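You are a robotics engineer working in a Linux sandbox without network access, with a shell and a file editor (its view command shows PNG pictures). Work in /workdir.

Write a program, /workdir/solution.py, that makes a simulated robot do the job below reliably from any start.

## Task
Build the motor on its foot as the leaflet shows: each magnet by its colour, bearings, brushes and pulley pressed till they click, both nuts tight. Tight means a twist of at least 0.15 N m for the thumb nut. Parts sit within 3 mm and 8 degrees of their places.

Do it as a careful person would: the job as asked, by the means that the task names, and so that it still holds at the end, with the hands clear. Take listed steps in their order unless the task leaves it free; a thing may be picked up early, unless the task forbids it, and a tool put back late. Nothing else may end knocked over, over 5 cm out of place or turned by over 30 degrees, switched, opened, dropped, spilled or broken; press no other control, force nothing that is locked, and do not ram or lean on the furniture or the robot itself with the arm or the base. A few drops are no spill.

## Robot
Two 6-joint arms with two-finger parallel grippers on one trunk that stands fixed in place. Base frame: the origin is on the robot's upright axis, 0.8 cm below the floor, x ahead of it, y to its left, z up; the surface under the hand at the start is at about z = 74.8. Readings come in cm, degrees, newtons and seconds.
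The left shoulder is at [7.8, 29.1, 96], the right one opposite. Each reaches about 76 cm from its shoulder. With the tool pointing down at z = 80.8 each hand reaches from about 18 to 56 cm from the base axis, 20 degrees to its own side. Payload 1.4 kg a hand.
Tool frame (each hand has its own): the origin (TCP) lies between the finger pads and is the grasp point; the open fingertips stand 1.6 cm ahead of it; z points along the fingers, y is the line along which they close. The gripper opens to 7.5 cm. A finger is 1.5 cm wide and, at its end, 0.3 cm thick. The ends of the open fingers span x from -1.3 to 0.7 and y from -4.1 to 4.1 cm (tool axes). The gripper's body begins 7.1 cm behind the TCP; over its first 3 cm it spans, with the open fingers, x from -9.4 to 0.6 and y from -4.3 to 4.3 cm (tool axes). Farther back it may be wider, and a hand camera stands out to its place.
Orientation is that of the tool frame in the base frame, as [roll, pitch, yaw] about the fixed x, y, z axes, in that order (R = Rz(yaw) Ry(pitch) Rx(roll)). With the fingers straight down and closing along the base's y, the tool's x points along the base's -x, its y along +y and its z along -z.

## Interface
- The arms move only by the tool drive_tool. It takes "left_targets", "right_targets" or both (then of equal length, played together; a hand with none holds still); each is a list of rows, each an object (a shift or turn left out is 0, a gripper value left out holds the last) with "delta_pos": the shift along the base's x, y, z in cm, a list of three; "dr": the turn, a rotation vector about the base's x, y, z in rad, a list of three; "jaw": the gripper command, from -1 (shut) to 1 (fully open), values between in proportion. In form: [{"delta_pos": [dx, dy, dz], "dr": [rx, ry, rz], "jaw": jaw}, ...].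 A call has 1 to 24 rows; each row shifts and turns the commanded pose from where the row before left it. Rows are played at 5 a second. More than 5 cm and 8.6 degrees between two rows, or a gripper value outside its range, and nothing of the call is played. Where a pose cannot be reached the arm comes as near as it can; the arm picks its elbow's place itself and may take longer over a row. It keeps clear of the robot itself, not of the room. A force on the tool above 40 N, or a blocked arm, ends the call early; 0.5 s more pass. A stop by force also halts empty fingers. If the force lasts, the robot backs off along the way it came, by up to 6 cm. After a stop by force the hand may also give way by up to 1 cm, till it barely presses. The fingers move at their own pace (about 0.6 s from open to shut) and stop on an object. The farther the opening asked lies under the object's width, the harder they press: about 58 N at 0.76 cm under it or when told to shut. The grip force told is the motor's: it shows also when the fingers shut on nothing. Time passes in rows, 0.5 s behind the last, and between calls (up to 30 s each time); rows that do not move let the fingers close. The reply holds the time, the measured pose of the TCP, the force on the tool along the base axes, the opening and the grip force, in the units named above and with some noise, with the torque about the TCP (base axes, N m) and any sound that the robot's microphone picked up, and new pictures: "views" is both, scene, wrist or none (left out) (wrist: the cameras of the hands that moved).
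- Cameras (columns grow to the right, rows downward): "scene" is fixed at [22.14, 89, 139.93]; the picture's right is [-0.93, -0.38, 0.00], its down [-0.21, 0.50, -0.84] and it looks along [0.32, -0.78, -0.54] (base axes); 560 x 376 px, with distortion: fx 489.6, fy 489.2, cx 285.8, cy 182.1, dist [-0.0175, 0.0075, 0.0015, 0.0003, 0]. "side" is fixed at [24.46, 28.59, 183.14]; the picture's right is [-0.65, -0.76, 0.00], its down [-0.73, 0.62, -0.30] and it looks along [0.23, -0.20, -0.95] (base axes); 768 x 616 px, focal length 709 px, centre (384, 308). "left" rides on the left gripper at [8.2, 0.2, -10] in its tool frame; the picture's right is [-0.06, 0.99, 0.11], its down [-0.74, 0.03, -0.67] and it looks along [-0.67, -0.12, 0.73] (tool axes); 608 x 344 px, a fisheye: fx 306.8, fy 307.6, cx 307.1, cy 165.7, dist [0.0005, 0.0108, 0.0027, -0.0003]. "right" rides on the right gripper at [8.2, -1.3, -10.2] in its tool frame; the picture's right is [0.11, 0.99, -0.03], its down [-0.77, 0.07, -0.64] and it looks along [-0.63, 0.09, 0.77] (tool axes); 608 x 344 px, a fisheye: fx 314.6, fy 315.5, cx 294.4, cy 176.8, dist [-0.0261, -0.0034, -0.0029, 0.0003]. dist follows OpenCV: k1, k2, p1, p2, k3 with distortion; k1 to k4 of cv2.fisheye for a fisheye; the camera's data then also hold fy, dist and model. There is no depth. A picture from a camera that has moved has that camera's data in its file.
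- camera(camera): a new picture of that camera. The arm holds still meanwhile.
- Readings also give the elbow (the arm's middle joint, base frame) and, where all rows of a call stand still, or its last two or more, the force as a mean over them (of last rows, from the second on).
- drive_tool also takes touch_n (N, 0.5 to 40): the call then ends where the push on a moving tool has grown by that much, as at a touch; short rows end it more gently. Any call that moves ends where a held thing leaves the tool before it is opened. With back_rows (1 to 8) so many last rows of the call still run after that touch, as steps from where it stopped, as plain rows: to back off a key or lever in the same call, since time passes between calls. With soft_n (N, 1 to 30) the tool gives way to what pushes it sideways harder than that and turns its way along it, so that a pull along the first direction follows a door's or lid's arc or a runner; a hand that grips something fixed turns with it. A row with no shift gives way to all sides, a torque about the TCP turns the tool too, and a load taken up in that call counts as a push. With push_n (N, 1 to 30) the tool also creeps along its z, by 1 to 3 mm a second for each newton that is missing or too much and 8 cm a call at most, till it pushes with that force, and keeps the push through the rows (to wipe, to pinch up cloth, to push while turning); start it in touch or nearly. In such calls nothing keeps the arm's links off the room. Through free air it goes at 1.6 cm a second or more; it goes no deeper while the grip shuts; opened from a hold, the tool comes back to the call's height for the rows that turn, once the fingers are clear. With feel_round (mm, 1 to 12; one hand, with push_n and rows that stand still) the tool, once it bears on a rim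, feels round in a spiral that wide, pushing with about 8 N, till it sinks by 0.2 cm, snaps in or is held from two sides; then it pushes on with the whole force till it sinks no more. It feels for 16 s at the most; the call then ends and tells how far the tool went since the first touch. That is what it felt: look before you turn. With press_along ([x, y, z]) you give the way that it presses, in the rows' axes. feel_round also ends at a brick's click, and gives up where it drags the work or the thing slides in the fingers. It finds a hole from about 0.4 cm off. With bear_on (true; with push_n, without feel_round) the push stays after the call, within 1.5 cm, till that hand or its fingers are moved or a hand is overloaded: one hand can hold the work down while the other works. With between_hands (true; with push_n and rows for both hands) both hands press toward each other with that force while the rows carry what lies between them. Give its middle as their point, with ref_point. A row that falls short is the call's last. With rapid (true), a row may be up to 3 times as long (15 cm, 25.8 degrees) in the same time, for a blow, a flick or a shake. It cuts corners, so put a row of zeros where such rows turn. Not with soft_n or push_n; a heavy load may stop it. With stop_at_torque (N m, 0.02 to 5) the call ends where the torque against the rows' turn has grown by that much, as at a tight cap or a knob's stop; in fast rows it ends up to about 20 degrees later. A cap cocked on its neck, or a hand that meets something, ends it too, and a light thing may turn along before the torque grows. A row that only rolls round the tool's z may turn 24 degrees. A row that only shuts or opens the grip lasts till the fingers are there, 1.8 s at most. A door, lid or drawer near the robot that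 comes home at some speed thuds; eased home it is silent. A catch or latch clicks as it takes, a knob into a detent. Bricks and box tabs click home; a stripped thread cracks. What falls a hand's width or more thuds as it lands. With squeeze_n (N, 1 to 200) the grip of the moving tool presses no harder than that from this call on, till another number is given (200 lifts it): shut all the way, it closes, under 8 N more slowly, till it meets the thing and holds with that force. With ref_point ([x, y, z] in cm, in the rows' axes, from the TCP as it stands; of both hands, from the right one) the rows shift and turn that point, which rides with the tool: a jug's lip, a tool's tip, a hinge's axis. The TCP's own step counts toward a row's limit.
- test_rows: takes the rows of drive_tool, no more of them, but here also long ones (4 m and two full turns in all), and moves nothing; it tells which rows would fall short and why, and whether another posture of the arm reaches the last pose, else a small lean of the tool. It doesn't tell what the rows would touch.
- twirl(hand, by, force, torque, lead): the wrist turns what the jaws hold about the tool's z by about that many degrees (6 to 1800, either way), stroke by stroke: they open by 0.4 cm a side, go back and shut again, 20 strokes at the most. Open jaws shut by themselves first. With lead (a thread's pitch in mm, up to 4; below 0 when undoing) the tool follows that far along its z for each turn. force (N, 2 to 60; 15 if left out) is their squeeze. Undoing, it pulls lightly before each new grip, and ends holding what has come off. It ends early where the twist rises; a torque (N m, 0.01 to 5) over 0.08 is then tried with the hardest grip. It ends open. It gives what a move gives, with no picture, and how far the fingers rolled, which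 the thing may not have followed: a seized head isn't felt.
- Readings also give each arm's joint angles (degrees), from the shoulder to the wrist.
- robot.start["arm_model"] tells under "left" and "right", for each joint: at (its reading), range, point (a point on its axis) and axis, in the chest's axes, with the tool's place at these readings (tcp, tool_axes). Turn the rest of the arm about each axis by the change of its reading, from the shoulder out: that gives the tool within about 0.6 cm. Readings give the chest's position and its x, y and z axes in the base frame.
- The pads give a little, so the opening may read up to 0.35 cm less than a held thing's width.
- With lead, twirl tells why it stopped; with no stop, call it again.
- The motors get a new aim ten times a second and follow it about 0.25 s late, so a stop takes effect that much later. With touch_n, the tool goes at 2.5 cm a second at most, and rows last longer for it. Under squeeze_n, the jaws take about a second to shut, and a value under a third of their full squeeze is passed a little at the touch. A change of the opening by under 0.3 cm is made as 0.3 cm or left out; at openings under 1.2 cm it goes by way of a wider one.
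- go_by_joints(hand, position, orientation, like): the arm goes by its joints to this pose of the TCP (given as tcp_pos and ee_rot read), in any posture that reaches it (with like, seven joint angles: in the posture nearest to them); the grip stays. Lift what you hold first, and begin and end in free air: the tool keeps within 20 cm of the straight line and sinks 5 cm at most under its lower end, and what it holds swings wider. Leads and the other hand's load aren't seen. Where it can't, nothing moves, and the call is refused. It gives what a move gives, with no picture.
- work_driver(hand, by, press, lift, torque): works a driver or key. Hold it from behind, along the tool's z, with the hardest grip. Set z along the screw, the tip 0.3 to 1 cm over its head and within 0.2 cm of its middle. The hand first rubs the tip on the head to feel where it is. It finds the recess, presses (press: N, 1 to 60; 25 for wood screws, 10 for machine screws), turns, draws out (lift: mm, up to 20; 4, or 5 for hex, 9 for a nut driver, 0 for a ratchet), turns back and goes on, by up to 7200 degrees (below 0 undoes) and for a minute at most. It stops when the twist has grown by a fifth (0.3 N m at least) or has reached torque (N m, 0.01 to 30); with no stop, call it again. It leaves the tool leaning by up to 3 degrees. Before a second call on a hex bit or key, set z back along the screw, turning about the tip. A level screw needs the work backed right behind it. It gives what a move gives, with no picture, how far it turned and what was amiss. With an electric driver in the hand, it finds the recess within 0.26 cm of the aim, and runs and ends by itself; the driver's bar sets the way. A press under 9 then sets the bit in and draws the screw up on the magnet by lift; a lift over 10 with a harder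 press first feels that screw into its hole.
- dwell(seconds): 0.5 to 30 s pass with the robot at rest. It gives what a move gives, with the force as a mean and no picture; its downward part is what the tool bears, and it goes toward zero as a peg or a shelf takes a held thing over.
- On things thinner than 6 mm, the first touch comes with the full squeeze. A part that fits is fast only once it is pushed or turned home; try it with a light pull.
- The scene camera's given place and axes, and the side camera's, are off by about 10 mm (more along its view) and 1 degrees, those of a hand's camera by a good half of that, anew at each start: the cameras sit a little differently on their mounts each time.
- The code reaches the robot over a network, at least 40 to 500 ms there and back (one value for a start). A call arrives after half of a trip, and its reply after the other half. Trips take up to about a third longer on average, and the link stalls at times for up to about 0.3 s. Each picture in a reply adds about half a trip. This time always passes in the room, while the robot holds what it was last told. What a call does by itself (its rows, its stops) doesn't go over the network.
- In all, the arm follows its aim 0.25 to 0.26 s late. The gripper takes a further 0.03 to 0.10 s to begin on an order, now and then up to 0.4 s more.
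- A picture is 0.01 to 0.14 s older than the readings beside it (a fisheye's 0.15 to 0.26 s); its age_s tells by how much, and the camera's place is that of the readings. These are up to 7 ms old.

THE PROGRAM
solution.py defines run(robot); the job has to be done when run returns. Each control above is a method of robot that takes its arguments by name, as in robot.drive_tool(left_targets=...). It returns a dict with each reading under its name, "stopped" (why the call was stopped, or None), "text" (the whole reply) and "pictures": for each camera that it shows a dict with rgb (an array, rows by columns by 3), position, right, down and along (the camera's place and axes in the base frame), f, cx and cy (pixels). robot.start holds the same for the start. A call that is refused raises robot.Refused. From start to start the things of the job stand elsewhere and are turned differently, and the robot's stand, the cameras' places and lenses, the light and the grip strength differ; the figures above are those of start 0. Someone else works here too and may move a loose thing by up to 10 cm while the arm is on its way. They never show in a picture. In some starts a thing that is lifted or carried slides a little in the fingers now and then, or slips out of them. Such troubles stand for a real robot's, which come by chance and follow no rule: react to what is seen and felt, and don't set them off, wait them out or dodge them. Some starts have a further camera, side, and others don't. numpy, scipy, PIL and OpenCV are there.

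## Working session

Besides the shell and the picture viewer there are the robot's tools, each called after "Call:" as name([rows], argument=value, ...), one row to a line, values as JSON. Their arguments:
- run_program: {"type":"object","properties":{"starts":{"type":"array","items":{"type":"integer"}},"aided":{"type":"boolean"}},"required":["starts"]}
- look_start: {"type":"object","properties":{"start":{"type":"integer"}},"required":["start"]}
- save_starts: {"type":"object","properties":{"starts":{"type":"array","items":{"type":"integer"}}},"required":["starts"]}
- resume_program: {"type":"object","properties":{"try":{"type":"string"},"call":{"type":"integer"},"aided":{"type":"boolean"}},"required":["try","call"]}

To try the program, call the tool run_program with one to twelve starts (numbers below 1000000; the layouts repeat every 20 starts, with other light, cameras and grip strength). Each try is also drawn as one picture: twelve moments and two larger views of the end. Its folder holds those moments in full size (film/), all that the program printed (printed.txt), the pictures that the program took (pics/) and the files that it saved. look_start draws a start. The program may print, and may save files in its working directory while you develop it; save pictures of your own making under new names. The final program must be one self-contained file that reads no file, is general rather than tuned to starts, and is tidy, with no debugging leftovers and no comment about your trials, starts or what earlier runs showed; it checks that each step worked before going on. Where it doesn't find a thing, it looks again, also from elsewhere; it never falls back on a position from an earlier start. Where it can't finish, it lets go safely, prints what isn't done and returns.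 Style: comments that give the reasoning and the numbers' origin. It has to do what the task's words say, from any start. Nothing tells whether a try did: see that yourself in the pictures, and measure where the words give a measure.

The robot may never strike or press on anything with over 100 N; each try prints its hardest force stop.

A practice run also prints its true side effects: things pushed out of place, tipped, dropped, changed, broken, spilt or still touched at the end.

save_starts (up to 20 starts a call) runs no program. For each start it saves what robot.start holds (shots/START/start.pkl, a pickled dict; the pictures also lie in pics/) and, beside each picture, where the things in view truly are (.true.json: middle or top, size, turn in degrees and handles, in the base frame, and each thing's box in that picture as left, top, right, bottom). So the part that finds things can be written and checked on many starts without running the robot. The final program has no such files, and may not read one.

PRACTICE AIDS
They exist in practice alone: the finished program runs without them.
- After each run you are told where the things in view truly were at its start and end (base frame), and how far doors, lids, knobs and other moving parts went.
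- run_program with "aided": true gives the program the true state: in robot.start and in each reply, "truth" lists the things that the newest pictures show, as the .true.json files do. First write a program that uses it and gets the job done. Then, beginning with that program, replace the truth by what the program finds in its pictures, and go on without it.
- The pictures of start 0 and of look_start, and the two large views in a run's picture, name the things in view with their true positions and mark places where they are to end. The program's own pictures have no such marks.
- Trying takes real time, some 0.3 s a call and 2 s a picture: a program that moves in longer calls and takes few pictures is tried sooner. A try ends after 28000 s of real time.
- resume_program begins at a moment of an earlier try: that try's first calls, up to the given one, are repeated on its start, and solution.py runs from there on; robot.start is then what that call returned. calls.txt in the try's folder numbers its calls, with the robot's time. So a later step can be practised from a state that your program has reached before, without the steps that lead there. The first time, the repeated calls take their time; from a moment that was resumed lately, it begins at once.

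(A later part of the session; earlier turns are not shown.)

```bash
cd /workdir && sed -n 1,330p src/j_hands.py
```

```text
# ---------------------------------------------------------------- looking, picking and placing

# Postures whose pictures overlap and cover an arm's side of the table, with the fingers 15 cm or more above it.
SURVEY = np.array([[-35, 12, 92, 76, 90, 0], [-25, 42, 58, 70, 90, -80], [-10, 42, 58, 80, 110, 70], [0, 0, 110, 70, 90, 0],
                   [10, 42, 58, 75, 70, -70], [25, 45, 55, 60, 90, 0], [30, 42, 58, 75, 70, 85], [50, 25, 80, 75, 105, 90],
                   [50, 10, 95, 75, 90, 20]], float)
HAND_HEIGHT = 25.0                     # the hands start about this far above the table


class Worker:
    """Knows where things are, and moves loose parts about."""

    def __init__(self, robot):
        self.robot = robot
        self.arms = left, right = [Arm(robot, "left"), Arm(robot, "right")]
        left.other, right.other = right, left
        self.table = Table(left.reading[2, 3] - HAND_HEIGHT)
        self.room = Room(self.table)
        self.rng = np.random.default_rng(0)
        self.motor, self.flaws = [], []                            # the foot and what is fitted on it; what is amiss there
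        self.scale, self.sway = None, 1.5                          # the kit's size; degrees that the shaft may lean by now
        self.keep_free, self.bad_spots = [], []                    # where nothing is to be set down
        self.last_seen, self.doubted, self.searches = {}, set(), 0
        self.sweeps, self.sweep_way, self.sweep_extra, self.block_drawn = 0, np.zeros(3), 0.0, False

    def picture(self, arm):
        reply = self.robot.camera(camera=arm.side)
        return View(arm, reply["pictures"][arm.side])

    def look(self, arm):
        view = self.picture(arm)
        self.table.register(view)
        arm.believe(view.T @ inverse(arm.mount))
        return view

    def survey(self):
        """Pictures the table from both arms, and calibrates them by it. Shut fingers hide the least."""
        views = []
        self.arms[1].follow([SURVEY[0]])
        for arm in self.arms:
            own = []
            for q in SURVEY:
                arm.follow([q], 4.0, jaw=0)
                own.append(self.picture(arm))
            arm.follow([HOME], 4.0, jaw=OPEN)
            own.append(self.picture(arm))
            find_mount(arm, own[::3])
            views += own
        for view in views:
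            view.T = view.predicted()
        self.table.calibrate(self.arms, views)
        for arm in self.arms:
            # The ranges hold for the readings. The wrist stops 3 degrees short of their ends; every margin has half of that.
            arm.kin.range = arm.kin.range + arm.offset[:, None] + np.outer([0, 0, 0, 1, 1, 1], [1.5, -1.5])
        return views

    def sweep(self):
        """New views of the whole table, each from a little beside a posture of the survey."""
        views = []
        for arm in self.arms:
            self.park(arm.other)
            for q in SURVEY + self.rng.uniform(-1, 1, SURVEY.shape) * [7, 0, 0, 5, 5, 20]:
                with contextlib.suppress(Failure):
                    self.go(arm, q, 0)
                    views.append(self.look(arm))
        return views

    def look_round(self, point):
        """Views of a point from above, from up to four different sides."""
        views = []
        for arm in self.arms * 2:
            q = outlooks(self.room, arm, point, self.rng, 24, 40)
            if len(q):
                eyes = unit((arm.kin.forward(q) @ arm.mount)[:, :3, 3] - point)
                alike = sum(np.exp(6 * eyes @ unit(view.T[:3, 3] - point) - 6) for view in views)
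                with contextlib.suppress(Failure):
                    self.go(arm, q[(travel(arm, q) / 60 + 2 * alike - 2 * eyes[:, 2]).argmin()], OPEN)
                    views.append(self.look(arm))
        return views

    def missing(self):
        known = [body.kind for body in self.room.bodies]
        return [kind for kind, (_, count) in KIT.items() for _ in range(count - known.count(kind))]

    def forget(self, body):
        if body in self.room.without(*self.motor):
            self.room.bodies.remove(body)
            self.last_seen[body.kind] = np.r_[body.middle()[:2], self.table.z]

    def find_anew(self, body, *riders):
        """Looks from several sides for a loose body near where it is thought to be; its riders go along."""
        views = self.look_round(body.middle())
        known = self.room.without(body, *riders)
        found = views and Finder(self.room, views, known, body.middle()).collect([body.kind], self.scale)
        if not found:
            self.forget(body)
            raise Failure(f"the {body.kind} isn't found again")
        say("anew", body.kind, difference(found[0].T, body.T) * [57, 57, 57, 1, 1, 1], found[0].merit, tr(body.kind))
        for each in (*riders, body):
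            each.T = found[0].T @ inverse(body.T) @ each.T

    def review(self, views):
        """Forgets the loose things that views from near by don't show in their places."""
        for body in self.room.without(*self.motor, *(arm.held for arm in self.arms)):
            near = [view for view in views if np.linalg.norm(view.T[:3, 3] - body.middle()) < 45]
            fit = Fit([body.at(body.T)], near, on_table(2, 0.15), self.room.without(body))
            if fit.count > 25 and fit.support < 0.27:
                say("review: lost", body.kind, "%.2f" % fit.support, fit.count, body.middle(), tr(body.kind))
                self.forget(body)

    def take_stock(self, views, near=None):
        """Looks for what is missing: first the foot, which tells the kit's size, then the block, which may hold parts."""
        if not views:
            raise Failure("there is no room to look")
        self.review(views)
        self.searches += near is None
        finder = Finder(self.room, views, self.room.bodies, near, np.clip(self.searches, 1, 4))
        if not self.motor:
            self.motor = finder.collect(["foot"], None)
            self.room.bodies += self.motor
        if self.motor:
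            self.scale = self.motor[0].scale
            for wanted in ({"block"}, KIT.keys() - {"block"}):
                new = finder.collect([kind for kind in self.missing() if kind in wanted], self.scale)
                say("found", *[f"{b.kind[:5]}{b.middle()[:2].round(1)}{b.T[2,2]:.0f}/{b.merit:.2f}" for b in new])
                self.room.bodies += new
        self.room.map_unknown()
        return finder

    def look_for(self, kind, place):
        """Looks from close by for a missing part, which may also hang or lean on something there."""
        if kind not in self.missing() or not self.motor:
            return
        say("LOOK AGAIN", kind, self.missing(), place)
        with contextlib.suppress(Failure):
            finder = self.take_stock(self.look_round(place), place)
            if kind in self.missing() and kind != "block":
                self.room.bodies += finder.perched(kind, self.scale)
                self.room.map_unknown()

    def look_again(self):
        """Looks for missing parts where they were last seen, in the block, all over the table, and where their colour shows."""
        for kind, place in list(self.last_seen.items()):
            self.look_for(kind, place)
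        for block in [body for body in self.room.bodies if body.kind == "block" and "brush" in self.missing()]:
            with contextlib.suppress(Failure):
                self.find_anew(block)
            self.look_for("brush", block.world([POCKET, 0, 0.6]))
        if self.missing():
            say("LOOK AGAIN", self.missing(), None)
            finder = self.take_stock(self.sweep())
            for kind in dict.fromkeys(self.missing()):
                lost = [self.last_seen[kind], self.motor[0].T[:3, 3]] if kind in self.last_seen else []
                for place in finder.places(kind, CHANNEL[KIT[kind][0]], 2) + lost:
                    self.look_for(kind, place)

    def headroom(self, arm, T, width, polite=False):
        """How far above pose T the hand is out from between things; if polite, it stays short of the other arm."""
        heights = np.array([0, 1.5, 3, 4.5, 6, 8, 10, 12])
        q, margins = arm.kin.solve([shifted(T, height * UP) for height in heights])
        balls = arm_balls(arm, q, width)
        apart = self.room.arm_gaps(arm, balls).min(1)
        count = max(np.cumprod((margins > 3) & ((apart >= min(apart[0], 0.5)) | (not polite))).sum(), 1)
        return heights[np.minimum(self.room.gaps(balls[:count], (arm.held,)).min(1), 1.8).argmax()]

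    def go(self, arm, goal, jaw=None, polite=False):
        """Moves through free air to a tool pose or to joint angles. Unless it is polite, the other arm makes way for it."""
        width = arm.width if jaw is None else jaw
        rise = self.headroom(arm, arm.tool(), arm.width, polite)
        if rise:
            self.glide(arm, shifted(arm.tool(), rise * UP), step=1.5, polite=polite)
        T = goal if np.ndim(goal) == 2 else arm.kin.forward(goal)
        rise = self.headroom(arm, T, width, polite)
        q = arm.kin.solve([shifted(T, rise * UP), T])[0]
        free = self.room.arm_gaps(arm, arm_balls(arm, q, width)).min() > 0.5
        corners = self.room.route(arm, q[0], width) if free else None
        if corners is None and not polite:
            self.park(arm.other)
            corners = self.room.route(arm, q[0], width)
        if corners is None:
            raise Failure(f"the {arm.side} arm finds no free way")
        if np.abs(q[0] - arm.q).max() > 20:
            arm.residue = np.zeros(6)
        stopped = arm.follow(corners, jaw=jaw) or rise and arm.follow(arm.line(shifted(T, 0.8 * rise * UP), T), 1.2)
        if stopped:
            raise Failure(f"the {arm.side} arm was stopped: {stopped}")

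    def park(self, arm):
        if np.abs(arm.angles() - HOME).max() > 5:
            self.go(arm, HOME, polite=True)

    def glide(self, arm, *poses, step=0.7, polite=False, **options):
        """Moves along straight lines through tool poses. Returns why it stopped early, or None."""
        corners = arm.line(*poses)
        if not polite and self.room.arm_gaps(arm, arm_balls(arm, np.array(corners), arm.width)).min() < 0.5:
            self.park(arm.other)
        return arm.follow(corners, step, **options)

    def slide(self, arm, shift, step=1.0, **options):
        return self.glide(arm, shifted(arm.tool(), shift), step=step, **options)

    def locate(self, arm, body, turn, shift):
        """Finds a body on the table anew. It lies at a known height, so a misfit in height is the camera's."""
        view = self.look(arm)
        bases = [spread((0, 0, k * turn), (k * shift, k * shift, 0.08)) for k in (1, 3)]
        fit = widening_fit([body], [view], bases, self.room.without(body), 0.4)
        body.T = shifted(body.T, -fit.twist[5] * UP)
        arm.believe(shifted(arm.tool(), -fit.twist[5] * UP))
        return fit

    def pinch(self, grasp):
        """Takes a body, measuring it anew from just above it and once more with the fingers round it."""
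        arm, body = grasp.arm, grasp.body
        T = body.T @ inverse(grasp.hold)
        rise = min(body.corners()[:, 2].max() - apply(T, TIP)[2], 2.5) + 1.8
        self.go(arm, shifted(T, rise * UP), grasp.opening)
        fit = self.locate(arm, body, 4, 0.3)
        say("pick", body.kind, arm.side, "lean %.0f open %.1f" % (lean(arm.tool()), grasp.opening), fit.twist[2:], "sup %.2f" % fit.support)
        # A middling match is worth one second look. With few edge points the part is hidden, and the fingers will tell.
        if fit.support < (0.23 if body.kind in self.doubted else 0.33) and fit.count > 15:
            self.doubted.add(body.kind)
            self.forget(body)
            raise Failure(f"the {body.kind} isn't where it was")
        T = body.T @ inverse(grasp.hold)
        self.glide(arm, shifted(T, (rise - 1.3) * UP), step=1.0)
        self.glide(arm, shifted(T, 0.2 * UP))
        self.locate(arm, body, 1, 0.1)
        arm.trim(body.T @ inverse(grasp.hold))
        arm.grip(0)
        self.feel_hold(grasp)

    def scoop(self, body, block):
        """Takes a brush out of the block's round pocket and lays it on the table, or first brings it away from the wall."""
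        headings, leans = (a.ravel() for a in np.meshgrid(np.arange(-180, 180, 4), np.arange(12, 49, 4)))

        def poses(depth):
            # This offset from the pocket's middle lets both edges of the tapered fingers meet its rim together.
            aside = compass(*headings) * (0.024 * leans - 0.42)[:, None]
            raised = np.outer(0.6 * np.sin(np.radians(leans)), UP)
            return downward(block.world([POCKET, 0, 2.4 - depth]) + aside + raised, headings, leans)

        self.find_anew(body)
        # By as much as the last sweep went too far or fell short, the next one is shorter or longer.
        too_far = (body.middle() - block.world([POCKET, 0, 0])) @ self.sweep_way
        self.sweep_extra = np.clip(self.sweep_extra - 0.8 * too_far, -0.5, 0.3)
        self.sweep_way = np.zeros(3)
        tools, across = poses(0.7), unit(np.cross(UP, body.T[:3, 2]))
        # Where the brush crosses the line between the fingers' deepest corners, and half the width of its 1.18 cm cap there.
        square = tools[:, :3, 1] @ across
        offsets, halves = (body.middle() - apply(tools, CORNER)) @ across / square, 0.59 * body.scale / np.abs(square)
        # For combing, the opened hand is tilted so that one finger reaches down by the wall and the other stays above the block.
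        outs, combs = np.sign(offsets)[:, None] * tools[:, :3, 1], tools.copy()
        tilts = Rotation.from_rotvec(18 * np.cross(outs, UP), degrees=True)
        combs[:, :3, :3] = tilts.as_matrix() @ tools[:, :3, :3]
        combs = shifted(combs, apply(tools - combs, CORNER) + 0.85 * outs + 3.6 * tilts.apply(outs))
        by_wall = np.abs(offsets) > np.maximum(0.8 * body.scale - halves, 0.15)
        costs = np.array([rating(self.room, arm, tools, 2.2, block) + reach_cost(self.room, arm, poses(1.7))
                          + np.where(by_wall, rating(self.room, arm, combs, 7.2, block), 0) for arm in self.arms])
        # The fingers' wedge stands upright at a lean of about 24 degrees.
        costs += np.where(np.abs(square) > 0.6, np.abs(leans - 24) / 12 + 3 * np.abs(offsets) + 20 * halves, np.inf)
        # Where three sweeps haven't helped, other headings are tried, and a far block is drawn nearer.
        costs += 8 * (self.sweeps > 3) * np.sin(np.radians(2 * headings + self.rng.uniform(0, 360)))
        side, k = np.unravel_index(costs.argmin(), costs.shape)
        if np.isinf(costs.min()) or self.sweeps == 3 and by_wall[k] and leans[k] > 40 and not self.block_drawn:
            self.sweeps += 1
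            return self.rake(block)
        arm, opening = self.arms[side], min(2 * halves[k] + 0.75, 2.05 * body.scale)
        say("scoop", arm.side, headings[k], leans[k], "square %.2f offset %.2f" % (square[k], offsets[k]), block.local(body.middle()))
        if by_wall[k]:
            self.sweeps, self.sweep_way = self.sweeps + 1, -outs[k]
            # The more the finger leans, the thicker is the part of it that meets the brush.
            thickness = np.interp(leans[k], [36, 48], [0.2, 0.65])
            end = halves[k] + thickness - self.sweep_extra
            return self.comb(arm, block, inverse(block.T) @ combs[k], np.sign(offsets[k]), end)
        self.go(arm, poses(-2.5)[k], opening)
        for depth in (-0.3, 0.6):
            self.locate(arm, block, 1.5, 0.2)
            T = shifted(poses(depth)[k], np.clip(offsets[k], -0.1, 0.1) * tools[k, :3, 1])
            self.glide(arm, T, free=depth < 0)
            arm.trim(T, across=0.08, along=0.25)
        self.land(arm)
        say("  at", block.local(apply(arm.tool(), CORNER)))
        arm.wiggle(0.2)
        # The fingers go deeper as they close; 0.3 cm is the least by which the opening can change.
        for width in (opening, opening - 0.32):
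            arm.play([arm.command] * 2, jaw=width)
            self.land(arm)
            say("  at", arm.width, block.local(apply(arm.tool(), CORNER)))
        arm.grip(0)
        self.locate(arm, block, 2, 0.3)
        body.T = shifted(body.T, block.world([POCKET, 0, 1.0]) - body.middle())
        self.feel_hold(Grasp(arm, body, None, 1.18 * body.scale, opening, np.sign(square[k]) * across @ body.T[:3, :3]))
        self.lift(arm)
        self.set_down(arm, self.stops(body))

    def comb(self, arm, block, T, side, end):
        """From pose T in the block's axes, a finger goes down by the pocket's wall and opens to `end` cm from its middle."""
        self.go(arm, shifted(block.T @ T, 3 * UP), 7.2)
        for rise in (1.0, 0.0):
            self.locate(arm, block, 1.5, 0.2)
            self.glide(arm, shifted(block.T @ T, rise * UP))
        arm.trim(block.T @ T, CORNER - [0, 3.6 * side, 0], along=0.2)
        # Its pad meets the wall about 1.66 from the middle, and pushes the block on by a millimetre or two.
        wall = 7.2 - 2.1 * (1.66 * block.scale + 0.15 - 0.85)
        arm.play([arm.command] * 2, jaw=wall)
        self.slide(arm, -1.2 * UP, 0.4, free=False)
        self.land(arm, CORNER - [0, wall / 2 * side, 0])
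        say("  comb", arm.width, block.local(apply(arm.tool(), CORNER - [0, wall / 2 * side, 0])))
        for share in (1 / 3, 2 / 3, 1):
            arm.play([arm.command], jaw=wall + 2.1 * share * max(1.66 * block.scale - end, 0))
        arm.grip()
        self.slide(arm, 2.5 * UP)
        self.locate(arm, block, 2, 0.3)

    def rake(self, body):
        """Draws a thing nearer by its far edge: shut and rolled on its side, a hand reaches 6 cm farther than it pinches."""
        arm = min(self.arms, key=lambda arm: np.linalg.norm(body.middle() - arm.kin.base))
        out = unit((body.middle() - arm.kin.base) * [1, 1, 0])
        riders = [other for other in self.room.without(body) if self.bearer(other) is body]
        section = np.array([far * out + high * UP for far in np.arange(0, 8, 0.1) for high in np.arange(0, 6, 0.1)])
        section = section[body.distance(body.middle() + section) < 0.05]
        edge = max(section, key=lambda point: point @ (out + 1.5 * UP), default=0 * UP)
        stretched = downward(0, np.full(15, signed_angle(np.eye(3)[0], out, UP)), np.arange(27, 70, 3))
        tools = np.vstack([spun(T) for T in stretched])
        tools = shifted(tools, edge + 0.6 * out - apply(tools, CORNER))[tools[:, 2, 0] < 0]
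        # The block has to stay within 5 cm of its place; and within 50 cm of a shoulder, reach isn't what is lacking.
        lengths = [3.0] * (not self.block_drawn) if body.kind == "block" else [7.5, 5.0, 3.0]
        for length, turn in itertools.product(lengths if (body.middle() - arm.kin.base) @ out > 50 else [], (0, 25, -25)):
```

```bash
cd /workdir && sed -n 331,570p src/j_hands.py
```

```text
            pull = about(UP, turn) @ out * -length
            costs = sum(rating(self.room, arm, shifted(tools, body.middle() + share * pull), 0.0, body) for share in (0, 0.5, 1))
            track = np.array([body_balls(body) + np.r_[share * pull, 0.8] for share in np.linspace(0, 1, 8)])
            if np.isfinite(costs.min()) and not in_the_way(self.room.without(body, *self.loose()), track + [0, 0, 0, 1.2]):
                break
        else:
            self.forget(body)
            raise Failure(f"no hand can get at the {body.kind}")
        T = tools[(costs + 10 * tools[:, 2, 2]).argmin()]
        blockers = in_the_way([other for other in self.loose() if other not in (body, *riders)], track)
        if blockers and len(self.keep_free) < 2:
            return self.put_aside(blockers, np.vstack(track))
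        self.go(arm, shifted(T, body.middle() + 2 * UP), 0)
        self.locate(arm, body, 4, 0.3)
        self.glide(arm, shifted(T, body.middle() + 0.3 * UP))
        arm.trim(shifted(T, body.middle() + 0.3 * UP), along=0.3)
        self.land(arm)
        say("rake", pull, body.kind, arm.side, T[2, 2], arm.q, apply(arm.tool(), CORNER) - body.middle(), tr(body.kind))
        arm.play([arm.q] * 3, push=-2 * UP)
        self.slide(arm, pull, 0.4, free=False)
        say("  raked", apply(arm.tool(), CORNER) - body.middle())
        arm.grip()
        self.slide(arm, 3 * UP)
        self.block_drawn |= body.kind == "block"
        for each in (body, *riders):
            each.T = shifted(each.T, pull)
        self.find_anew(body, *riders)

    def feel_hold(self, grasp):
        """Checks what the shut fingers hold."""
        arm, body = grasp.arm, grasp.body
        skew, tips = signed_angle(body.T[:3, :3] @ grasp.way, arm.tool()[:3, 1], UP), apply(arm.tool(), TIP)
        body.T = pose(about(UP, skew), tips) @ shifted(body.T, -tips)
        fit = self.locate(arm, body, 3 + 0.2 * abs(skew), 0.15 + 0.005 * abs(skew))
        say("  width", arm.width, "%.2f" % grasp.width, "skew %.0f moved" % skew, fit.twist[2:], "sup %.2f" % fit.support)
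        if abs(arm.width + 0.15 - grasp.width) > 0.45 or fit.support < 0.23 and fit.count > 15:
            arm.grip(min(arm.width + 0.6, OPEN))
            self.slide(arm, 3 * UP)
            self.forget(body)
            raise Failure(f"the fingers missed the {body.kind}")
        arm.held, arm.hold, arm.grasp = body, inverse(arm.tool()) @ body.T, grasp._replace(width=arm.width + 0.15)

    def lift(self, arm):
        weight = WEIGHTS.get(arm.held.kind, 0.1) * self.scale ** 3
        arm.expect_weight(0.4 * weight)
        self.slide(arm, 3 * UP, push=weight * UP)

    def let_go(self, arm, spare, rise):
        arm.held.T, arm.held = arm.tool() @ arm.hold, None
        arm.grip(min(arm.grasp.width + spare, OPEN))
        self.slide(arm, rise * UP)

    def best_goal(self, arm, goals, extra=0.0, rise=0.0):
        """Of several poses, the one in which the part is best set down as it now sits in the fingers."""
        tools = goals @ inverse(arm.hold)
        for lift in (0.1, 0.4, 1.0):
            costs = rating(self.room, arm, shifted(tools, lift * UP), arm.grasp.opening, arm.held, rise) + extra
            if np.isfinite(costs.min(initial=np.inf)):
                return goals[costs.argmin()]
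        raise Failure(f"the {arm.held.kind} can't be set down as it is held")

    def set_down(self, arm, goals, extra=0.0):
        """Lowers the held part till the table bears it, lets go, and sees where it has come to rest."""
        body = arm.held
        try:
            goal = self.best_goal(arm, goals, extra)
        except Failure:
            goal = self.best_goal(arm, *self.rough_stops(arm))
            say("ROUGH STOP")
        self.go(arm, shifted(goal @ inverse(arm.hold), 2 * UP))
        self.measure_hold(arm, [self.look(arm)])
        T = goal @ inverse(arm.hold)
        self.glide(arm, shifted(T, 0.5 * UP))
        self.land(arm)
        say("  down", difference(arm.tool(), T) * [57, 57, 57, 1, 1, 1])
        self.let_go(arm, arm.grasp.opening - arm.grasp.width, max(3.5, body.corners()[:, 2].max() - apply(T, TIP)[2]))
        body.T = resting(body, self.table.z)
        fit = self.locate(arm, body, 4, 0.4)
        say("  rests", fit.twist[2:], "sup %.2f" % fit.support, tr(body.kind))
        if fit.support < 0.3:
            self.bad_spots.append(body.middle())                   # something unseen may lie there
            self.forget(body)
            raise Failure(f"the {body.kind} didn't stay where it was set down")

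    def lower(self, arm, depth, point=TIP):
        """Lowers the hand by the shoulder alone, so that no other joint breaks loose."""
        turn = depth / -arm.sinking(point)[2]
        return arm.play([arm.q + [0, arm.band(arm.q)[1] + turn * share, 0, 0, 0, 0] for share in np.linspace(0, 1, 7)])

    def land(self, arm, point=TIP):
        """Lowers the hand, half a centimetre at a time, till something bears it."""
        for _ in range(5):
            before, turn = apply(arm.tool(), point)[2], 0.5 / -arm.sinking(point)[2]
            start = max(arm.command[1], arm.q[1] + arm.band(arm.q)[1])
            arm.play([np.r_[arm.q[0], start + turn * share, arm.q[2:]] for share in (0.3, 0.7, 1)])
            if before - apply(arm.tool(), point)[2] < 0.2:
                break

    def measure_hold(self, arm, views):
        """Finds how the part sits in the fingers: it can turn about their closing line and slide between the pads."""
        body = arm.held
        body.T = arm.tool() @ arm.hold
        basis = np.kron(np.eye(2), arm.tool()[:3, :3]) @ spread((0.7, 2.5, 0.7), (0.15, 0.05, 0.15))
        fit = widening_fit([body], views, (basis, 3 * basis), self.room.without(body), 0.38, pivot=apply(arm.tool(), TIP))
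        before = arm.hold  # dbg
        arm.hold = inverse(arm.tool()) @ body.T
        say("  weight %.1f" % arm.push[2], "hold change", difference(arm.hold, before) * [57, 57, 57, 1, 1, 1], "sup %.2f" % fit.support, fit.count, np.sqrt(np.diag(fit.doubt)) * [57, 57, 57, 10, 10, 10])
        return fit

    def free_spots(self, body):
        """Places on the table with much room round them: two that each arm reaches easily, and two that both reach."""
        spots = np.array([[x, y, self.table.z] for x in range(30, 54, 2) for y in range(-36, 37, 2)], float)
        others = self.room.without(body)
        room = np.min([other.distance(spots + 0.5 * UP) - 0.4 * np.ptp(other.corners()[:, 2]) for other in others], 0)
        reach = np.array([np.linalg.norm((spots - arm.kin.base)[:, :2], axis=1) for arm in self.arms])
        costs = 10 / np.maximum(room - 0.6 * body.shape.radius, 0.01) + np.clip(reach.max(0) - 52, 0, 10) / 6
        costs += np.maximum(33 - reach.min(0), 0)                      # nearer to its shoulder, a leaning hand is cramped
        costs += sum(4 * (np.linalg.norm(spots - spot, axis=1) < 6) for spot in self.bad_spots[-2:])
        for balls in self.keep_free:
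            low = balls[balls[:, 2] - balls[:, 3] < body.corners()[:, 2].max() + 2]
            if len(low):
                costs[(cdist(spots[:, :2], low[:, :2]) - low[:, 3]).min(1) < body.shape.radius + 1.5] = np.inf
        found = []
        for distances in (*reach, reach.max(0) - 8) * 2:
            totals = costs + np.maximum(np.abs(distances - 40) - 5, 0)
            if totals.min() < 12:
                found.append(spots[totals.argmin()])
                costs[np.linalg.norm(spots - found[-1], axis=1) < 7] = np.inf
        return found

    def stops(self, body):
        """Poses in which the body can be laid down for a change of grasp."""
        faces = [resting(body, self.table.z)]
        if body.kind not in ("brush", "armature") and not upright(body):
            # Set on its end a little askew, a squat part rights itself; that spares the hand some of the quarter turn.
            askew = 5 if body.shape.box[1, 2] > 3 else 25
            faces += [pose(about(axis, askew + end)) for end in (0, 180)[:1 + either_end(body)]
                      for axis in compass(0, 180, 90, 270)[:2 if askew == 5 else 4]]
        return self.placings(body, faces)

    def rough_stops(self, arm):
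        """Poses in which the held part touches the table anyhow, and what it costs that it has to tip from there to rest."""
        body = arm.held
        faces = downward(0, np.zeros(9), np.arange(-15, 46, 7.5)) @ arm.hold
        poses = self.placings(body, faces)
        tips = [10 * np.linalg.norm(difference(resting(body.at(T), 0.0), T)[:3]) for T in faces]
        return poses, np.resize(np.repeat(tips, 12), len(poses))

    def placings(self, body, faces):
        """Poses on the free spots, for each way of lying and every 30 degrees about the upright."""
        centred = [shifted(T, -body.at(T).middle() * [1, 1, 0]) for T in faces]
        centred = [grounded(body.at(T), 0.0) for T in centred]
        return np.reshape([spun(pose(None, spot), 12) @ T for spot in self.free_spots(body) for T in centred], (-1, 4, 4))

    def transfer(self, body, goals, rise, liking):
        if either_end(body) and not upright(body):
            goals = np.vstack([goals, reversed_pose(body, goals)])
        if body.T[2, 2] < -0.7 and (goals[:, 2, 2] > 0.7).all():
            # A part that lies upside down is first tipped as far as a hand can, to fall on its side or the right way up.
            for tilt in range(62, 112, 7):
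                sides = self.placings(body, [pose(about(axis, tilt)) for axis in compass(0, 90, 180, 270)])
                with contextlib.suppress(Failure):
                    plan = Transfer(self.room, self.arms, body, sides, self.stops(body), any_lean, 0.0, self.rng)
                    say("turn over", tilt, plan.direct)
                    plan.direct = False
                    return plan
        return Transfer(self.room, self.arms, body, goals, self.stops(body), liking, rise, self.rng)

    def fetch(self, body, goals, rise, liking):
        """Takes a body so that it can be set into one of the goal poses, changing the grasp on the table if need be."""
        for _ in range(8):
            if either_end(body) and body.T[2, 2] < -0.7:
                body.T = reversed_pose(body, body.T)
            block = self.bearer(body)
            if body.kind == "brush" and body.T[2, 2] > 0.7 and block:
                body.T = pose(block.T[:3, :3], body.T[:3, 3])      # its slot tells its turn better than its small cap does
            t0 = time.time()  # dbg
            try:
                plan = self.transfer(body, goals, rise, liking)
            except Failure:
                self.get_at(body)
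                continue
            say("fetch", body.kind, "hops", len(plan.best_way()) // 2, "cost %.1f" % plan.onward[0], "%.1fs" % (time.time() - t0))
            arm = plan.grasp.arm
            self.pinch(plan.grasp)
            self.lift(arm)
            if not plan.direct:
                self.set_down(arm, plan.ends, plan.end_costs)
                continue
            if either_end(body) and plan.goal[2, 2] < -0.7:
                arm.hold, body.T = reversed_pose(body, arm.hold), reversed_pose(body, body.T)
            return arm
        raise Failure(f"the {body.kind} can't be brought into a good grasp")

    def bearer(self, body):
        """The block, if a body is in it."""
        return next((block for block in self.room.without(body) if block.kind == "block" and block.covers(body.middle())), None)

    def get_at(self, body):
        """Helps where no plain grasp is found."""
        block = self.bearer(body)
        if block and np.linalg.norm(block.local(body.middle()) - [POCKET, 0, 1]) < 1.5:
            self.scoop(body, block)
        elif not self.make_room(body):
            self.rake(block or body)

    def loose(self):
        return [body for body in self.room.without(*self.motor) if body.kind in PINCHES]

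    def put_aside(self, bodies, balls):
        """Moves loose parts to where they don't touch the balls."""
        self.keep_free.append(balls)
        try:
            for body in sorted(bodies, key=lambda body: body.T[0, 3]):
                goals = self.stops(body)
                if is_round(body):
                    goals = goals[goals[:, 2, 2] > 0.7]            # on its side it would roll off
                self.set_down(self.fetch(body, goals, 0.0, any_lean), goals)
        finally:
            self.keep_free.pop()

    def make_room(self, body):
        """Clears away the few parts that most keep an arm from a body. Tells whether there were any."""
        movable, options = [other for other in self.loose() if other is not body], {}
        for arm in self.arms:
            poses, rows = trial_grasps(body, self.rng, 3000)
            chosen = self.rng.permutation(np.flatnonzero(np.isfinite(reach_cost(self.room, arm, poses))))[:60]
            for T, width in zip(poses[chosen], rows[chosen, 0]):
                balls = np.vstack(swollen(arm, arm_balls(arm, arm.kin.solve([T, shifted(T, 3 * UP)])[0], min(width + 1, OPEN))))
                blockers = tuple(other for other in movable if (other.distance(balls[:, :3]) - balls[:, 3]).min() < 0.3)
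                if blockers and self.room.gaps(balls, (body, *movable)).min() > 0:
                    options.setdefault(blockers, []).append(balls)
        if not options or len(self.keep_free) > 2:
            return False
        blockers = max(options, key=lambda blockers: len(options[blockers]) / 4 ** len(blockers))
        say("make room", body.kind, [b.kind for b in blockers])
        self.put_aside(blockers, options[blockers][0])
        return True
```

```bash
cd /workdir && cat src/m_job.py
```

```text
# ---------------------------------------------------------------- the job

TRIES = 12                             # for each step; every one but the first begins with a fresh look
NUT_OPENING = 3.4


def heading(arm, near):
    """The hand's heading as downward() counts it, within half a turn of a given one."""
    return near + signed_angle(-compass(near)[0], arm.tool()[:3, 0], UP)


class Job(Fitter):
    """The leaflet's steps. The heights of seats and mouths are those of the faces in SHAPES on which each part comes to lie."""

    def on(self, kind, x=0.0, y=0.0, z=0.0, turn=0.0):
        """A pose given in the axes and nominal lengths of a part of the motor."""
        return self.fitted(kind).T @ pose(about(UP, turn), np.array([x, y, z]) * self.scale)

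    def fitted(self, kind):
        return next(body for body in self.motor if body.kind == kind)

    def bring(self, kind, seats, rise, liking=little_lean):
        """Fetches a part and holds it 2 cm above where its way into one of the seats begins, rise above that seat.

        The chosen seat is returned as a function, since it moves along when the motor is pushed.
        """
        foot, bodies = self.motor[0], [body for body in self.loose() if body.kind == kind]
        if not bodies:
            raise Failure(f"no {kind} is found")
        body = min(bodies, key=lambda body: (not upright(body), np.linalg.norm(body.T[:2, 3] - seats[0, :2, 3])))
        arm = self.fetch(body, seats, rise * self.scale, liking)
        seat = inverse(foot.T) @ self.best_goal(arm, seats, liking(arm, seats @ inverse(arm.hold)), rise * self.scale)
        self.go(arm, shifted(foot.T @ seat @ inverse(arm.hold), (rise * self.scale + 2) * UP))
        self.look_at_motor(arm)
        return arm, body, lambda: foot.T @ seat

    def lead(self, arm, seat, kind, *mouth, depth=0.15, home=False, guided=False):
        """Leads the held part, turned as in its seat, through a point of a part of the motor."""
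        target = self.fitted(kind)
        self.enter(arm, lambda: pose(seat()[:3, :3], target.world(mouth)), target, depth, seat() if home else None, guided)

    def find_parts(self):
        if not self.table.weight.any():
            self.take_stock(self.survey())
        self.look_again()
        if not self.motor:
            raise Failure("no foot is found")

    def place_foot(self):
        """Drags the foot to where both hands work well. How it is turned only matters till both magnets are on it."""
        foot, most = self.motor[0], 30 * (len(self.motor) < 4)
        for limit, content in ((3, 1.0), (10, 2.0), (30, 4.0), (30, 6.0)):
            now = awkwardness(self.arms, foot, most)
            if now < content:
                return
            t0 = time.time()  # dbg
            drag = Drag(self.room, self.arms, self.motor, min(limit, most), self.rng)
            say("drag", "%.1f" % drag.cost, drag.way[5][:2, 3], drag.way[-1][:2, 3], "%.0f" % signed_angle(np.eye(3)[0], drag.way[-1][:3, 0], UP), "w %.1f" % drag.grasp.width, [b.kind for b in drag.blockers], "%.0fs" % (time.time() - t0))
            if awkwardness(self.arms, foot.at(drag.way[-1]), most) > now - 1:
                continue
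            self.put_aside(drag.blockers, drag.balls)
            arm, start = drag.grasp.arm, foot.T
            if self.room.arm_gaps(arm, arm_balls(arm, drag.angles, OPEN)).min() < 2:
                self.park(arm.other)
            try:
                self.pinch(drag.grasp)
                self.glide(arm, *drag.way[1:] @ inverse(arm.hold), step=1.2, free=False)
                say("  dragged", arm.force, difference(arm.tool() @ arm.hold, drag.way[-1]) * [57, 57, 57, 1, 1, 1])
                # The table's friction holds the soft arm back by a centimetre or two, so it is sent that much farther.
                short = np.clip((drag.way[-1] - arm.tool() @ arm.hold)[:3, 3], -3, 3) * [1, 1, 0]
                with contextlib.suppress(Failure):
                    self.glide(arm, shifted(drag.way[-1], short) @ inverse(arm.hold), free=False)
                say("  dragged", arm.force, difference(arm.tool() @ arm.hold, drag.way[-1]) * [57, 57, 57, 1, 1, 1])
                self.let_go(arm, 1.5, 3)
            finally:
                foot.T = resting(foot, self.table.z)
                for body in self.motor[1:]:
                    body.T = foot.T @ inverse(start) @ body.T
            self.find_motor()

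    def fit_lower_bearing(self):
        arm, body, seat = self.bring("bearing", spun(self.on("foot", z=1.73)), 0.45)
        clicks = self.clicks()
        self.lead(arm, seat, "foot", 0, 0, 2.2, depth=0.1)
        self.let_go(arm, 0.6, 1.5)
        self.click_home(body, seat, clicks, 0.8, 1.3)

    def try_magnet(self, arm, seat):
        """Rubs the held magnet over its seat, and tells whether it snaps on; it does so within about half a millimetre."""
        clicks, point, rubs = self.clicks(), np.array([0, 2, 0]) * self.scale, 0
        # The shoulder lowers it on a slant, so it is centred somewhere between its seat and the top of the boss beside that.
        for height in (0.2, 0.45, 0.0, 0.6, 0.3):
            self.offer(arm, lambda: shifted(seat(), height * UP), self.motor[0], point, 0.05, height + 0.7)
            if self.clicks() <= clicks:
                self.look_at_motor(arm)
                say("  magnet at", apply(arm.held.T, point) - apply(seat(), point), difference(arm.held.T, seat())[:3] * 57, tr(arm.held.kind))
                arm.wiggle()
            if self.clicks() <= clicks:
                self.look_at_motor(arm, 0.1)
                say("  magnet at", apply(arm.held.T, point) - apply(seat(), point), difference(arm.held.T, seat())[:3] * 57)
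                miss = apply(arm.held.T, point) - apply(seat(), point)
                rubs += miss[2] < 0.25 and np.linalg.norm(miss) < 0.35
                # Should it snap on as it leaves, this pull is too weak to lift the foot.
                self.slide(arm, 0.7 * UP, 0.3, free=False)
            if self.clicks() > clicks or rubs == 2:
                break
        return self.clicks() > clicks

    def fit_magnet(self, kind, turn):
        """A magnet's ends look alike, but it only snaps on one way up. If it stays loose, it is turned end for end."""
        for trial in range(4):
            if trial == 2:
                self.find_motor()
            arm, body, seat = self.bring(kind, self.on("foot", z=1.6, turn=turn)[None], 0.1, needed_lean)
            if self.try_magnet(arm, seat):
                break
            if trial == 3:
                self.flaws.append(f"the {kind} stands in its place but hasn't snapped on")
                self.offer(arm, seat, self.motor[0])
                break
            # Let go 12 degrees short of lying, it sinks flat.
            sides = self.placings(body, [pose(about([1, 0, 0], tilt)) for tilt in (-78, 78)])
            stops = np.vstack([sides, self.stops(body)])
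            self.set_down(arm, stops, 3 * stops[:, 2, 2])
            if upright(body):
                self.set_down(self.fetch(body, sides, 0.0, any_lean), sides)
            body.tried, body.T = True, reversed_pose(body, body.T)
        self.let_go(arm, 0.8, 3)
        self.verify(arm, body, seat())

    def fit_armature(self):
        """Its core goes between the magnets first, then its shaft's stub into the bearing."""
        arm, body, seat = self.bring("armature", spun(self.on("foot", z=1.8)), 2.7)
        self.lead(arm, seat, "foot", 0, 0, 4.5)
        self.lead(arm, seat, "foot", 0, 0, 2.5, depth=0.05, home=True, guided=True)
        self.let_go(arm, 2.2, 4.5)
        self.verify(arm, body, seat())

    def onto_shaft(self, kind, height):
        arm, body, seat = self.bring(kind, spun(self.on("armature", z=height)), SHAFT_TOP - height)
        self.lead(arm, seat, "armature", 0, 0, SHAFT_TOP, home=True)
        return arm, body, pose(seat()[:3, :3], self.on("armature", z=height)[:3, 3])

    def fit_spacer(self):
        arm, body, seat = self.onto_shaft("spacer", 5.08)
        self.let_go(arm, 1.4, 6)
        self.verify(arm, body, seat)

    def fit_can(self):
        """It passes the shaft with room to spare, then goes over the armature's disc and over the magnets."""
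        arm, body, seat = self.bring("can", spun(self.on("foot", z=1.6)), 10.8)
        self.glide(arm, shifted(seat() @ inverse(arm.hold), 7.3 * self.scale * UP), step=1.2)
        self.look_at_motor(arm)
        self.lead(arm, seat, "armature", 0, 0, 5.08)
        self.lead(arm, seat, "foot", 0, 0, 6.0, home=True)
        self.let_go(arm, 2, 7)
        self.verify(arm, body, seat())

    def fit_shield(self):
        """It goes onto the shaft first, and from 3.3 cm above its seat onto the studs."""
        arm, body, seat = self.bring("shield", spun(self.on("foot", z=7.78), 2), 4.9)
        self.lead(arm, lambda: shifted(seat(), 3.3 * self.scale * UP), "armature", 0, 0, SHAFT_TOP, home=True)
        # The shield draws the shaft upright, but for the play in its hole.
        for kind, height in (("armature", 1.8), ("spacer", 6.88)):
            self.fitted(kind).T = self.on("foot", z=height)
        self.lead(arm, seat, "foot", 0, 0, STUD_TOP, home=True)
        self.let_go(arm, 2, 5)
        self.verify(arm, body, seat())
        self.sway = 0.7

    def fit_upper_bearing(self):
        clicks = self.clicks()
        arm, body, _ = self.onto_shaft("bearing", 7.1)
        self.let_go(arm, 0.6, 1.5)
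        self.click_home(body, lambda: self.on("shield", z=0.84), clicks, 0.8, 1.3)
        self.sway = 0.25

    def fit_brush(self, y):
        def liking(arm, tools):
            # The shaft would just fit between the fingers, but they would catch on it as they come down.
            clear = self.fitted("armature").distance(placed(tools, FINGER_BALLS * [1, 0, 1, 1])[..., :3]).min(1)
            return np.where(clear < 0.2, np.inf, needed_lean(arm, tools) + np.interp(clear, [0.2, 0.9], [15, 0]))

        arm, body, seat = self.bring("brush", spun(self.on("shield", y=y, z=-0.82), 2), 1.67, liking)
        clicks = self.clicks()
        self.lead(arm, lambda: shifted(seat(), 0.15 * UP), "shield", 0, y, 0.85, home=True)
        self.bear_down(arm, apply(arm.hold, UP), 26)
        self.let_go(arm, 0.6, 4)
        self.click_home(body, seat, clicks, 2.95, 0.0)

    def stroke(self, arm, nut, x):
        """The headings between which a hand can turn about a stud without touching anything but its nut."""
        headings = np.arange(-200, 201, 5.0)
        tools = downward(self.motor[0].world([x, 0, NUT_GRIP]), headings)
        free = np.isfinite(rating(self.room, arm, tools, NUT_OPENING, nut, -2))
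        runs = [list(group) for good, group in itertools.groupby(range(len(free)), free.__getitem__) if good]
        longest = max(runs, key=len, default=[0])
        return headings[longest[-1]], headings[longest[0]]

    def swing(self, arm, point, start, end, **options):
        headings = np.linspace(heading(arm, start), end, int(abs(end - start) / 7.5) + 2)[1:]
        if arm.follow(list(arm.kin.solve(downward(point, headings))[0]), 5.0, **options):
            raise Failure("the hand was stopped as it turned")

    def gap_under(self, nut):
        return self.fitted("shield").local(nut.T[:3, 3])[2] - 0.85

    def measure_nut(self, nut, views):
        """Fits the nut's height on its stud, and tells whether it shows there."""
        fit = widening_fit([nut], views, [spread(0, (0, 0, far)) for far in (0.1, 0.3)], self.room.without(nut), 0.35)
        nut.T = shifted(nut.T, -min(self.gap_under(nut), 0) * UP)
        return fit.support > 0.2

    def take_nut(self, arm, nut, T):
        """Comes down to pose T and shuts the fingers. They pass the nut with 6 mm to spare, so they are centred above it."""
        if abs(apply(T - arm.tool(), TIP) @ T[:3, 1]) > 0.25:
            arm.trim(shifted(T, 1.5 * UP), across=0.2, along=0.5, tilt=4, tries=2)
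        self.glide(arm, T)
        arm.trim(T, across=0.2, along=0.15, tilt=4, tries=2)
        arm.grip(0)
        if arm.width < 1.2:
            self.slide(arm, 1.5 * UP, jaw=NUT_OPENING)
            if not self.measure_nut(nut, [self.look_at_motor(arm, 0.1)]):
                self.motor.remove(nut)
                self.forget(nut)
            raise Failure("the fingers missed the nut")

    def turn_nut(self, nut, twist, gap=-np.inf):
        """Runs a nut down, stroke by stroke, till it resists with a twist (N m) or only a gap is left under it."""
        x = math.copysign(STUD, self.motor[0].local(nut.T[:3, 3])[0])
        # The hand with the longest stroke takes over, unless the one that holds the nut has two thirds of that.
        arm = max(self.arms, key=lambda arm: np.subtract(*self.stroke(arm, nut, x)) * (1.5 if arm.held else 1))
        first, last = self.stroke(arm, nut, x)
        if arm.other.held:
            self.let_go(arm.other, 1.2, 2)
        if first - last < 45:
            raise Failure("there is no room to turn the nut")
        say("turn nut", x, twist, gap, arm.side, first, last)
        self.park(arm.other)
        if not arm.held:
            self.go(arm, downward(nut.world([0, 0, 2]), [first])[0], NUT_OPENING)
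            self.look_at_motor(arm)
        seen = False
        for _ in range(int(4000 / (first - last))):                # the 5 mm of thread take seven turns
            left = self.gap_under(nut)
            if left < gap and seen:
                return
            if not arm.held:
                self.take_nut(arm, nut, downward(nut.world([0, 0, 0.5]), [first])[0])
            arm.held, felt = None, 0.0
            out = []  # dbg
            now = start = heading(arm, first)
            while now > last and felt < twist:
                # From loose to tight takes only some 30 degrees, so near the end the twist is read at short intervals.
                to = max(last, now - (360 if left > 0.25 else 20 if felt < 0.1 else 8))
                self.swing(arm, nut.world([0, 0, 0.5]), now, to, free=False, push=-3 * UP)
                now, felt = to, arm.torque[2] - arm.band(arm.q)[5] * STIFFNESS[5]       # less the wrist's own friction
                out.append("%.0f/%.0f" % (100 * felt, 17.5 * (abs((arm.command - arm.q)[5]) - arm.band(arm.q)[5])))  # dbg
            tip = nut.local(apply(arm.tool(), TIP))  # dbg
            arm.grip(NUT_OPENING)
            self.slide(arm, 1.5 * UP)
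            views = [self.look_at_motor(arm, 0.1)]
            if felt < twist:
                self.swing(arm, nut.world([0, 0, 2]), now, first)
                views.append(self.look_at_motor(arm))
            nut.T = self.on("foot", x, 0, self.motor[0].local(nut.T[:3, 3])[2] - 0.075 * (start - now) / 360)
            seen = self.measure_nut(nut, views)
            say(" stroke", *out, "tip", tip, "gap %.2f" % (self.fitted("shield").local(nut.T[:3, 3])[2] - 0.85), seen, self.clicks(), tr("shield"))
            if felt >= twist:
                return
        raise Failure("the nut doesn't come tight")

    def nut_on(self, x):
        return next((body for body in self.motor if body.kind == "nut" and x * self.motor[0].local(body.T[:3, 3])[0] > 0), None)

    def start_nut(self, x):
        """Puts a nut on its stud and runs it down nearly to the shield. Tightened alone, it would lever the shield up."""
        if not self.nut_on(x):
            strokes = {arm: self.stroke(arm, None, x) for arm in self.arms}

            def liking(arm, tools):
                first, last = strokes[arm]
                return (lean(tools) / 4) ** 2 + (200 / (first - last + 1)) ** 2 + 8 + 8 * tools[:, :3, 0] @ compass(first - 10)[0]

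            arm, nut, seat = self.bring("nut", spun(self.on("foot", x, 0, 9.15)), 0.4, liking)
            self.lead(arm, seat, "foot", x, 0, STUD_TOP)
            self.motor.append(nut)
        self.turn_nut(self.nut_on(x), 0.15, 0.14)

    def tighten_nuts(self):
        """Snugs both nuts, then tightens them in turn. The task asks for 0.15 N m, and the reading may be 0.1 off."""
        for twist in (0.1, 0.25, 0.25):
            for x in (-STUD, STUD):
                if not self.nut_on(x):
                    self.start_nut(x)
                self.turn_nut(self.nut_on(x), twist)

    def fit_fan(self):
        arm, body, seat = self.onto_shaft("fan", 7.6)
        self.let_go(arm, 0.7, 3.5)
        self.verify(arm, body, seat @ pose(about(UP, signed_angle(seat[:3, 0], body.T[:3, 0], UP))))

    def fit_pulley(self):
        clicks = self.clicks()
        arm, body, _ = self.onto_shaft("pulley", 9.85)
        self.bear_down(arm, apply(arm.hold, 0.7 * UP), 29)
        self.let_go(arm, 1, 3)
        self.click_home(body, lambda: self.on("armature", z=9.7), clicks, 1.4, 1.3)

    def free_hands(self):
        """Lays down on the table whatever the hands still hold."""
        for arm in self.arms:
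            body = arm.held
            arm.held = None
            arm.grip()
            if body in self.loose() and arm.width > arm.grasp.width - 0.6:
                arm.held = body
                self.set_down(arm, self.stops(body))
            elif body or arm.reply[arm.side + "_grip_force"] > 5:
                arm.grip(min(arm.width + 1, OPEN))
                if body in self.loose():
                    body.T = arm.tool() @ arm.hold
                    self.forget(body)

    def attempt(self, step, *details):
        """Does a step, looking anew after each trouble, and tells whether it worked."""
        for again in range(TRIES):
            try:
                if again:
                    self.free_hands()
                    if self.motor:
                        self.find_motor()
                        self.look_again()
                    # Till the shield holds the can, a finger beside a stud would push it, and the magnets off their seats.
                    if again > 1 and (0 < len(self.motor) < 3 or len(self.motor) > 8):
                        with contextlib.suppress(Failure):
                            self.place_foot()
                step(*details)
                return True
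            except Exception as trouble:               # whatever went wrong, a fresh look is the way on
                say("FAILURE" if isinstance(trouble, Failure) else "CRASH " + traceback.format_exc()[-400:], trouble, [f.name for f in traceback.extract_tb(trouble.__traceback__)][1:], tr(""))
                print(f"Trouble: {trouble}.")
        return False

    def steps(self):
        return [("finding the parts", self.find_parts), ("placing the foot", self.place_foot),
                ("the lower bearing", self.fit_lower_bearing),
                ("the red magnet", self.fit_magnet, "red magnet", 180), ("the blue magnet", self.fit_magnet, "blue magnet", 0),
                ("the armature", self.fit_armature), ("the spacer", self.fit_spacer), ("the can", self.fit_can),
                ("the shield", self.fit_shield), ("the upper bearing", self.fit_upper_bearing),
                ("the first brush", self.fit_brush, WINDOW), ("the second brush", self.fit_brush, -WINDOW),
                ("the first nut", self.start_nut, STUD), ("the second nut", self.start_nut, -STUD),
                ("tightening the nuts", self.tighten_nuts), ("the fan", self.fit_fan), ("the pulley", self.fit_pulley)]

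    def build(self):
        """Does the steps in the leaflet's order, as far as they work. Returns the names of those that are left."""
        steps = self.steps()
        while steps and self.attempt(*steps[0][1:]):
            steps.pop(0)
        # Two bearings, two magnets, two brushes and the pulley snap home.
        if not steps and not self.flaws and self.clicks() < 7:
            self.flaws.append("a part that had snapped home was heard to come loose")
        return [step[0] for step in steps]

    def withdraw(self):
        """Lays down what the hands hold and takes them clear of the work; no trouble with one move may prevent the others."""
        for last in (False, False, True):
                self.free_hands()
            # One arm may have to go before the other can.
            for arm in self.arms * 2:
                    if last or not arm.held:
                        self.park(arm)


def run(robot):
    job = Job(robot)
    left = job.build()
    job.withdraw()
    print("Not done: " + "; ".join(job.flaws + left) + "." if job.flaws or left else "The motor is built.")
```

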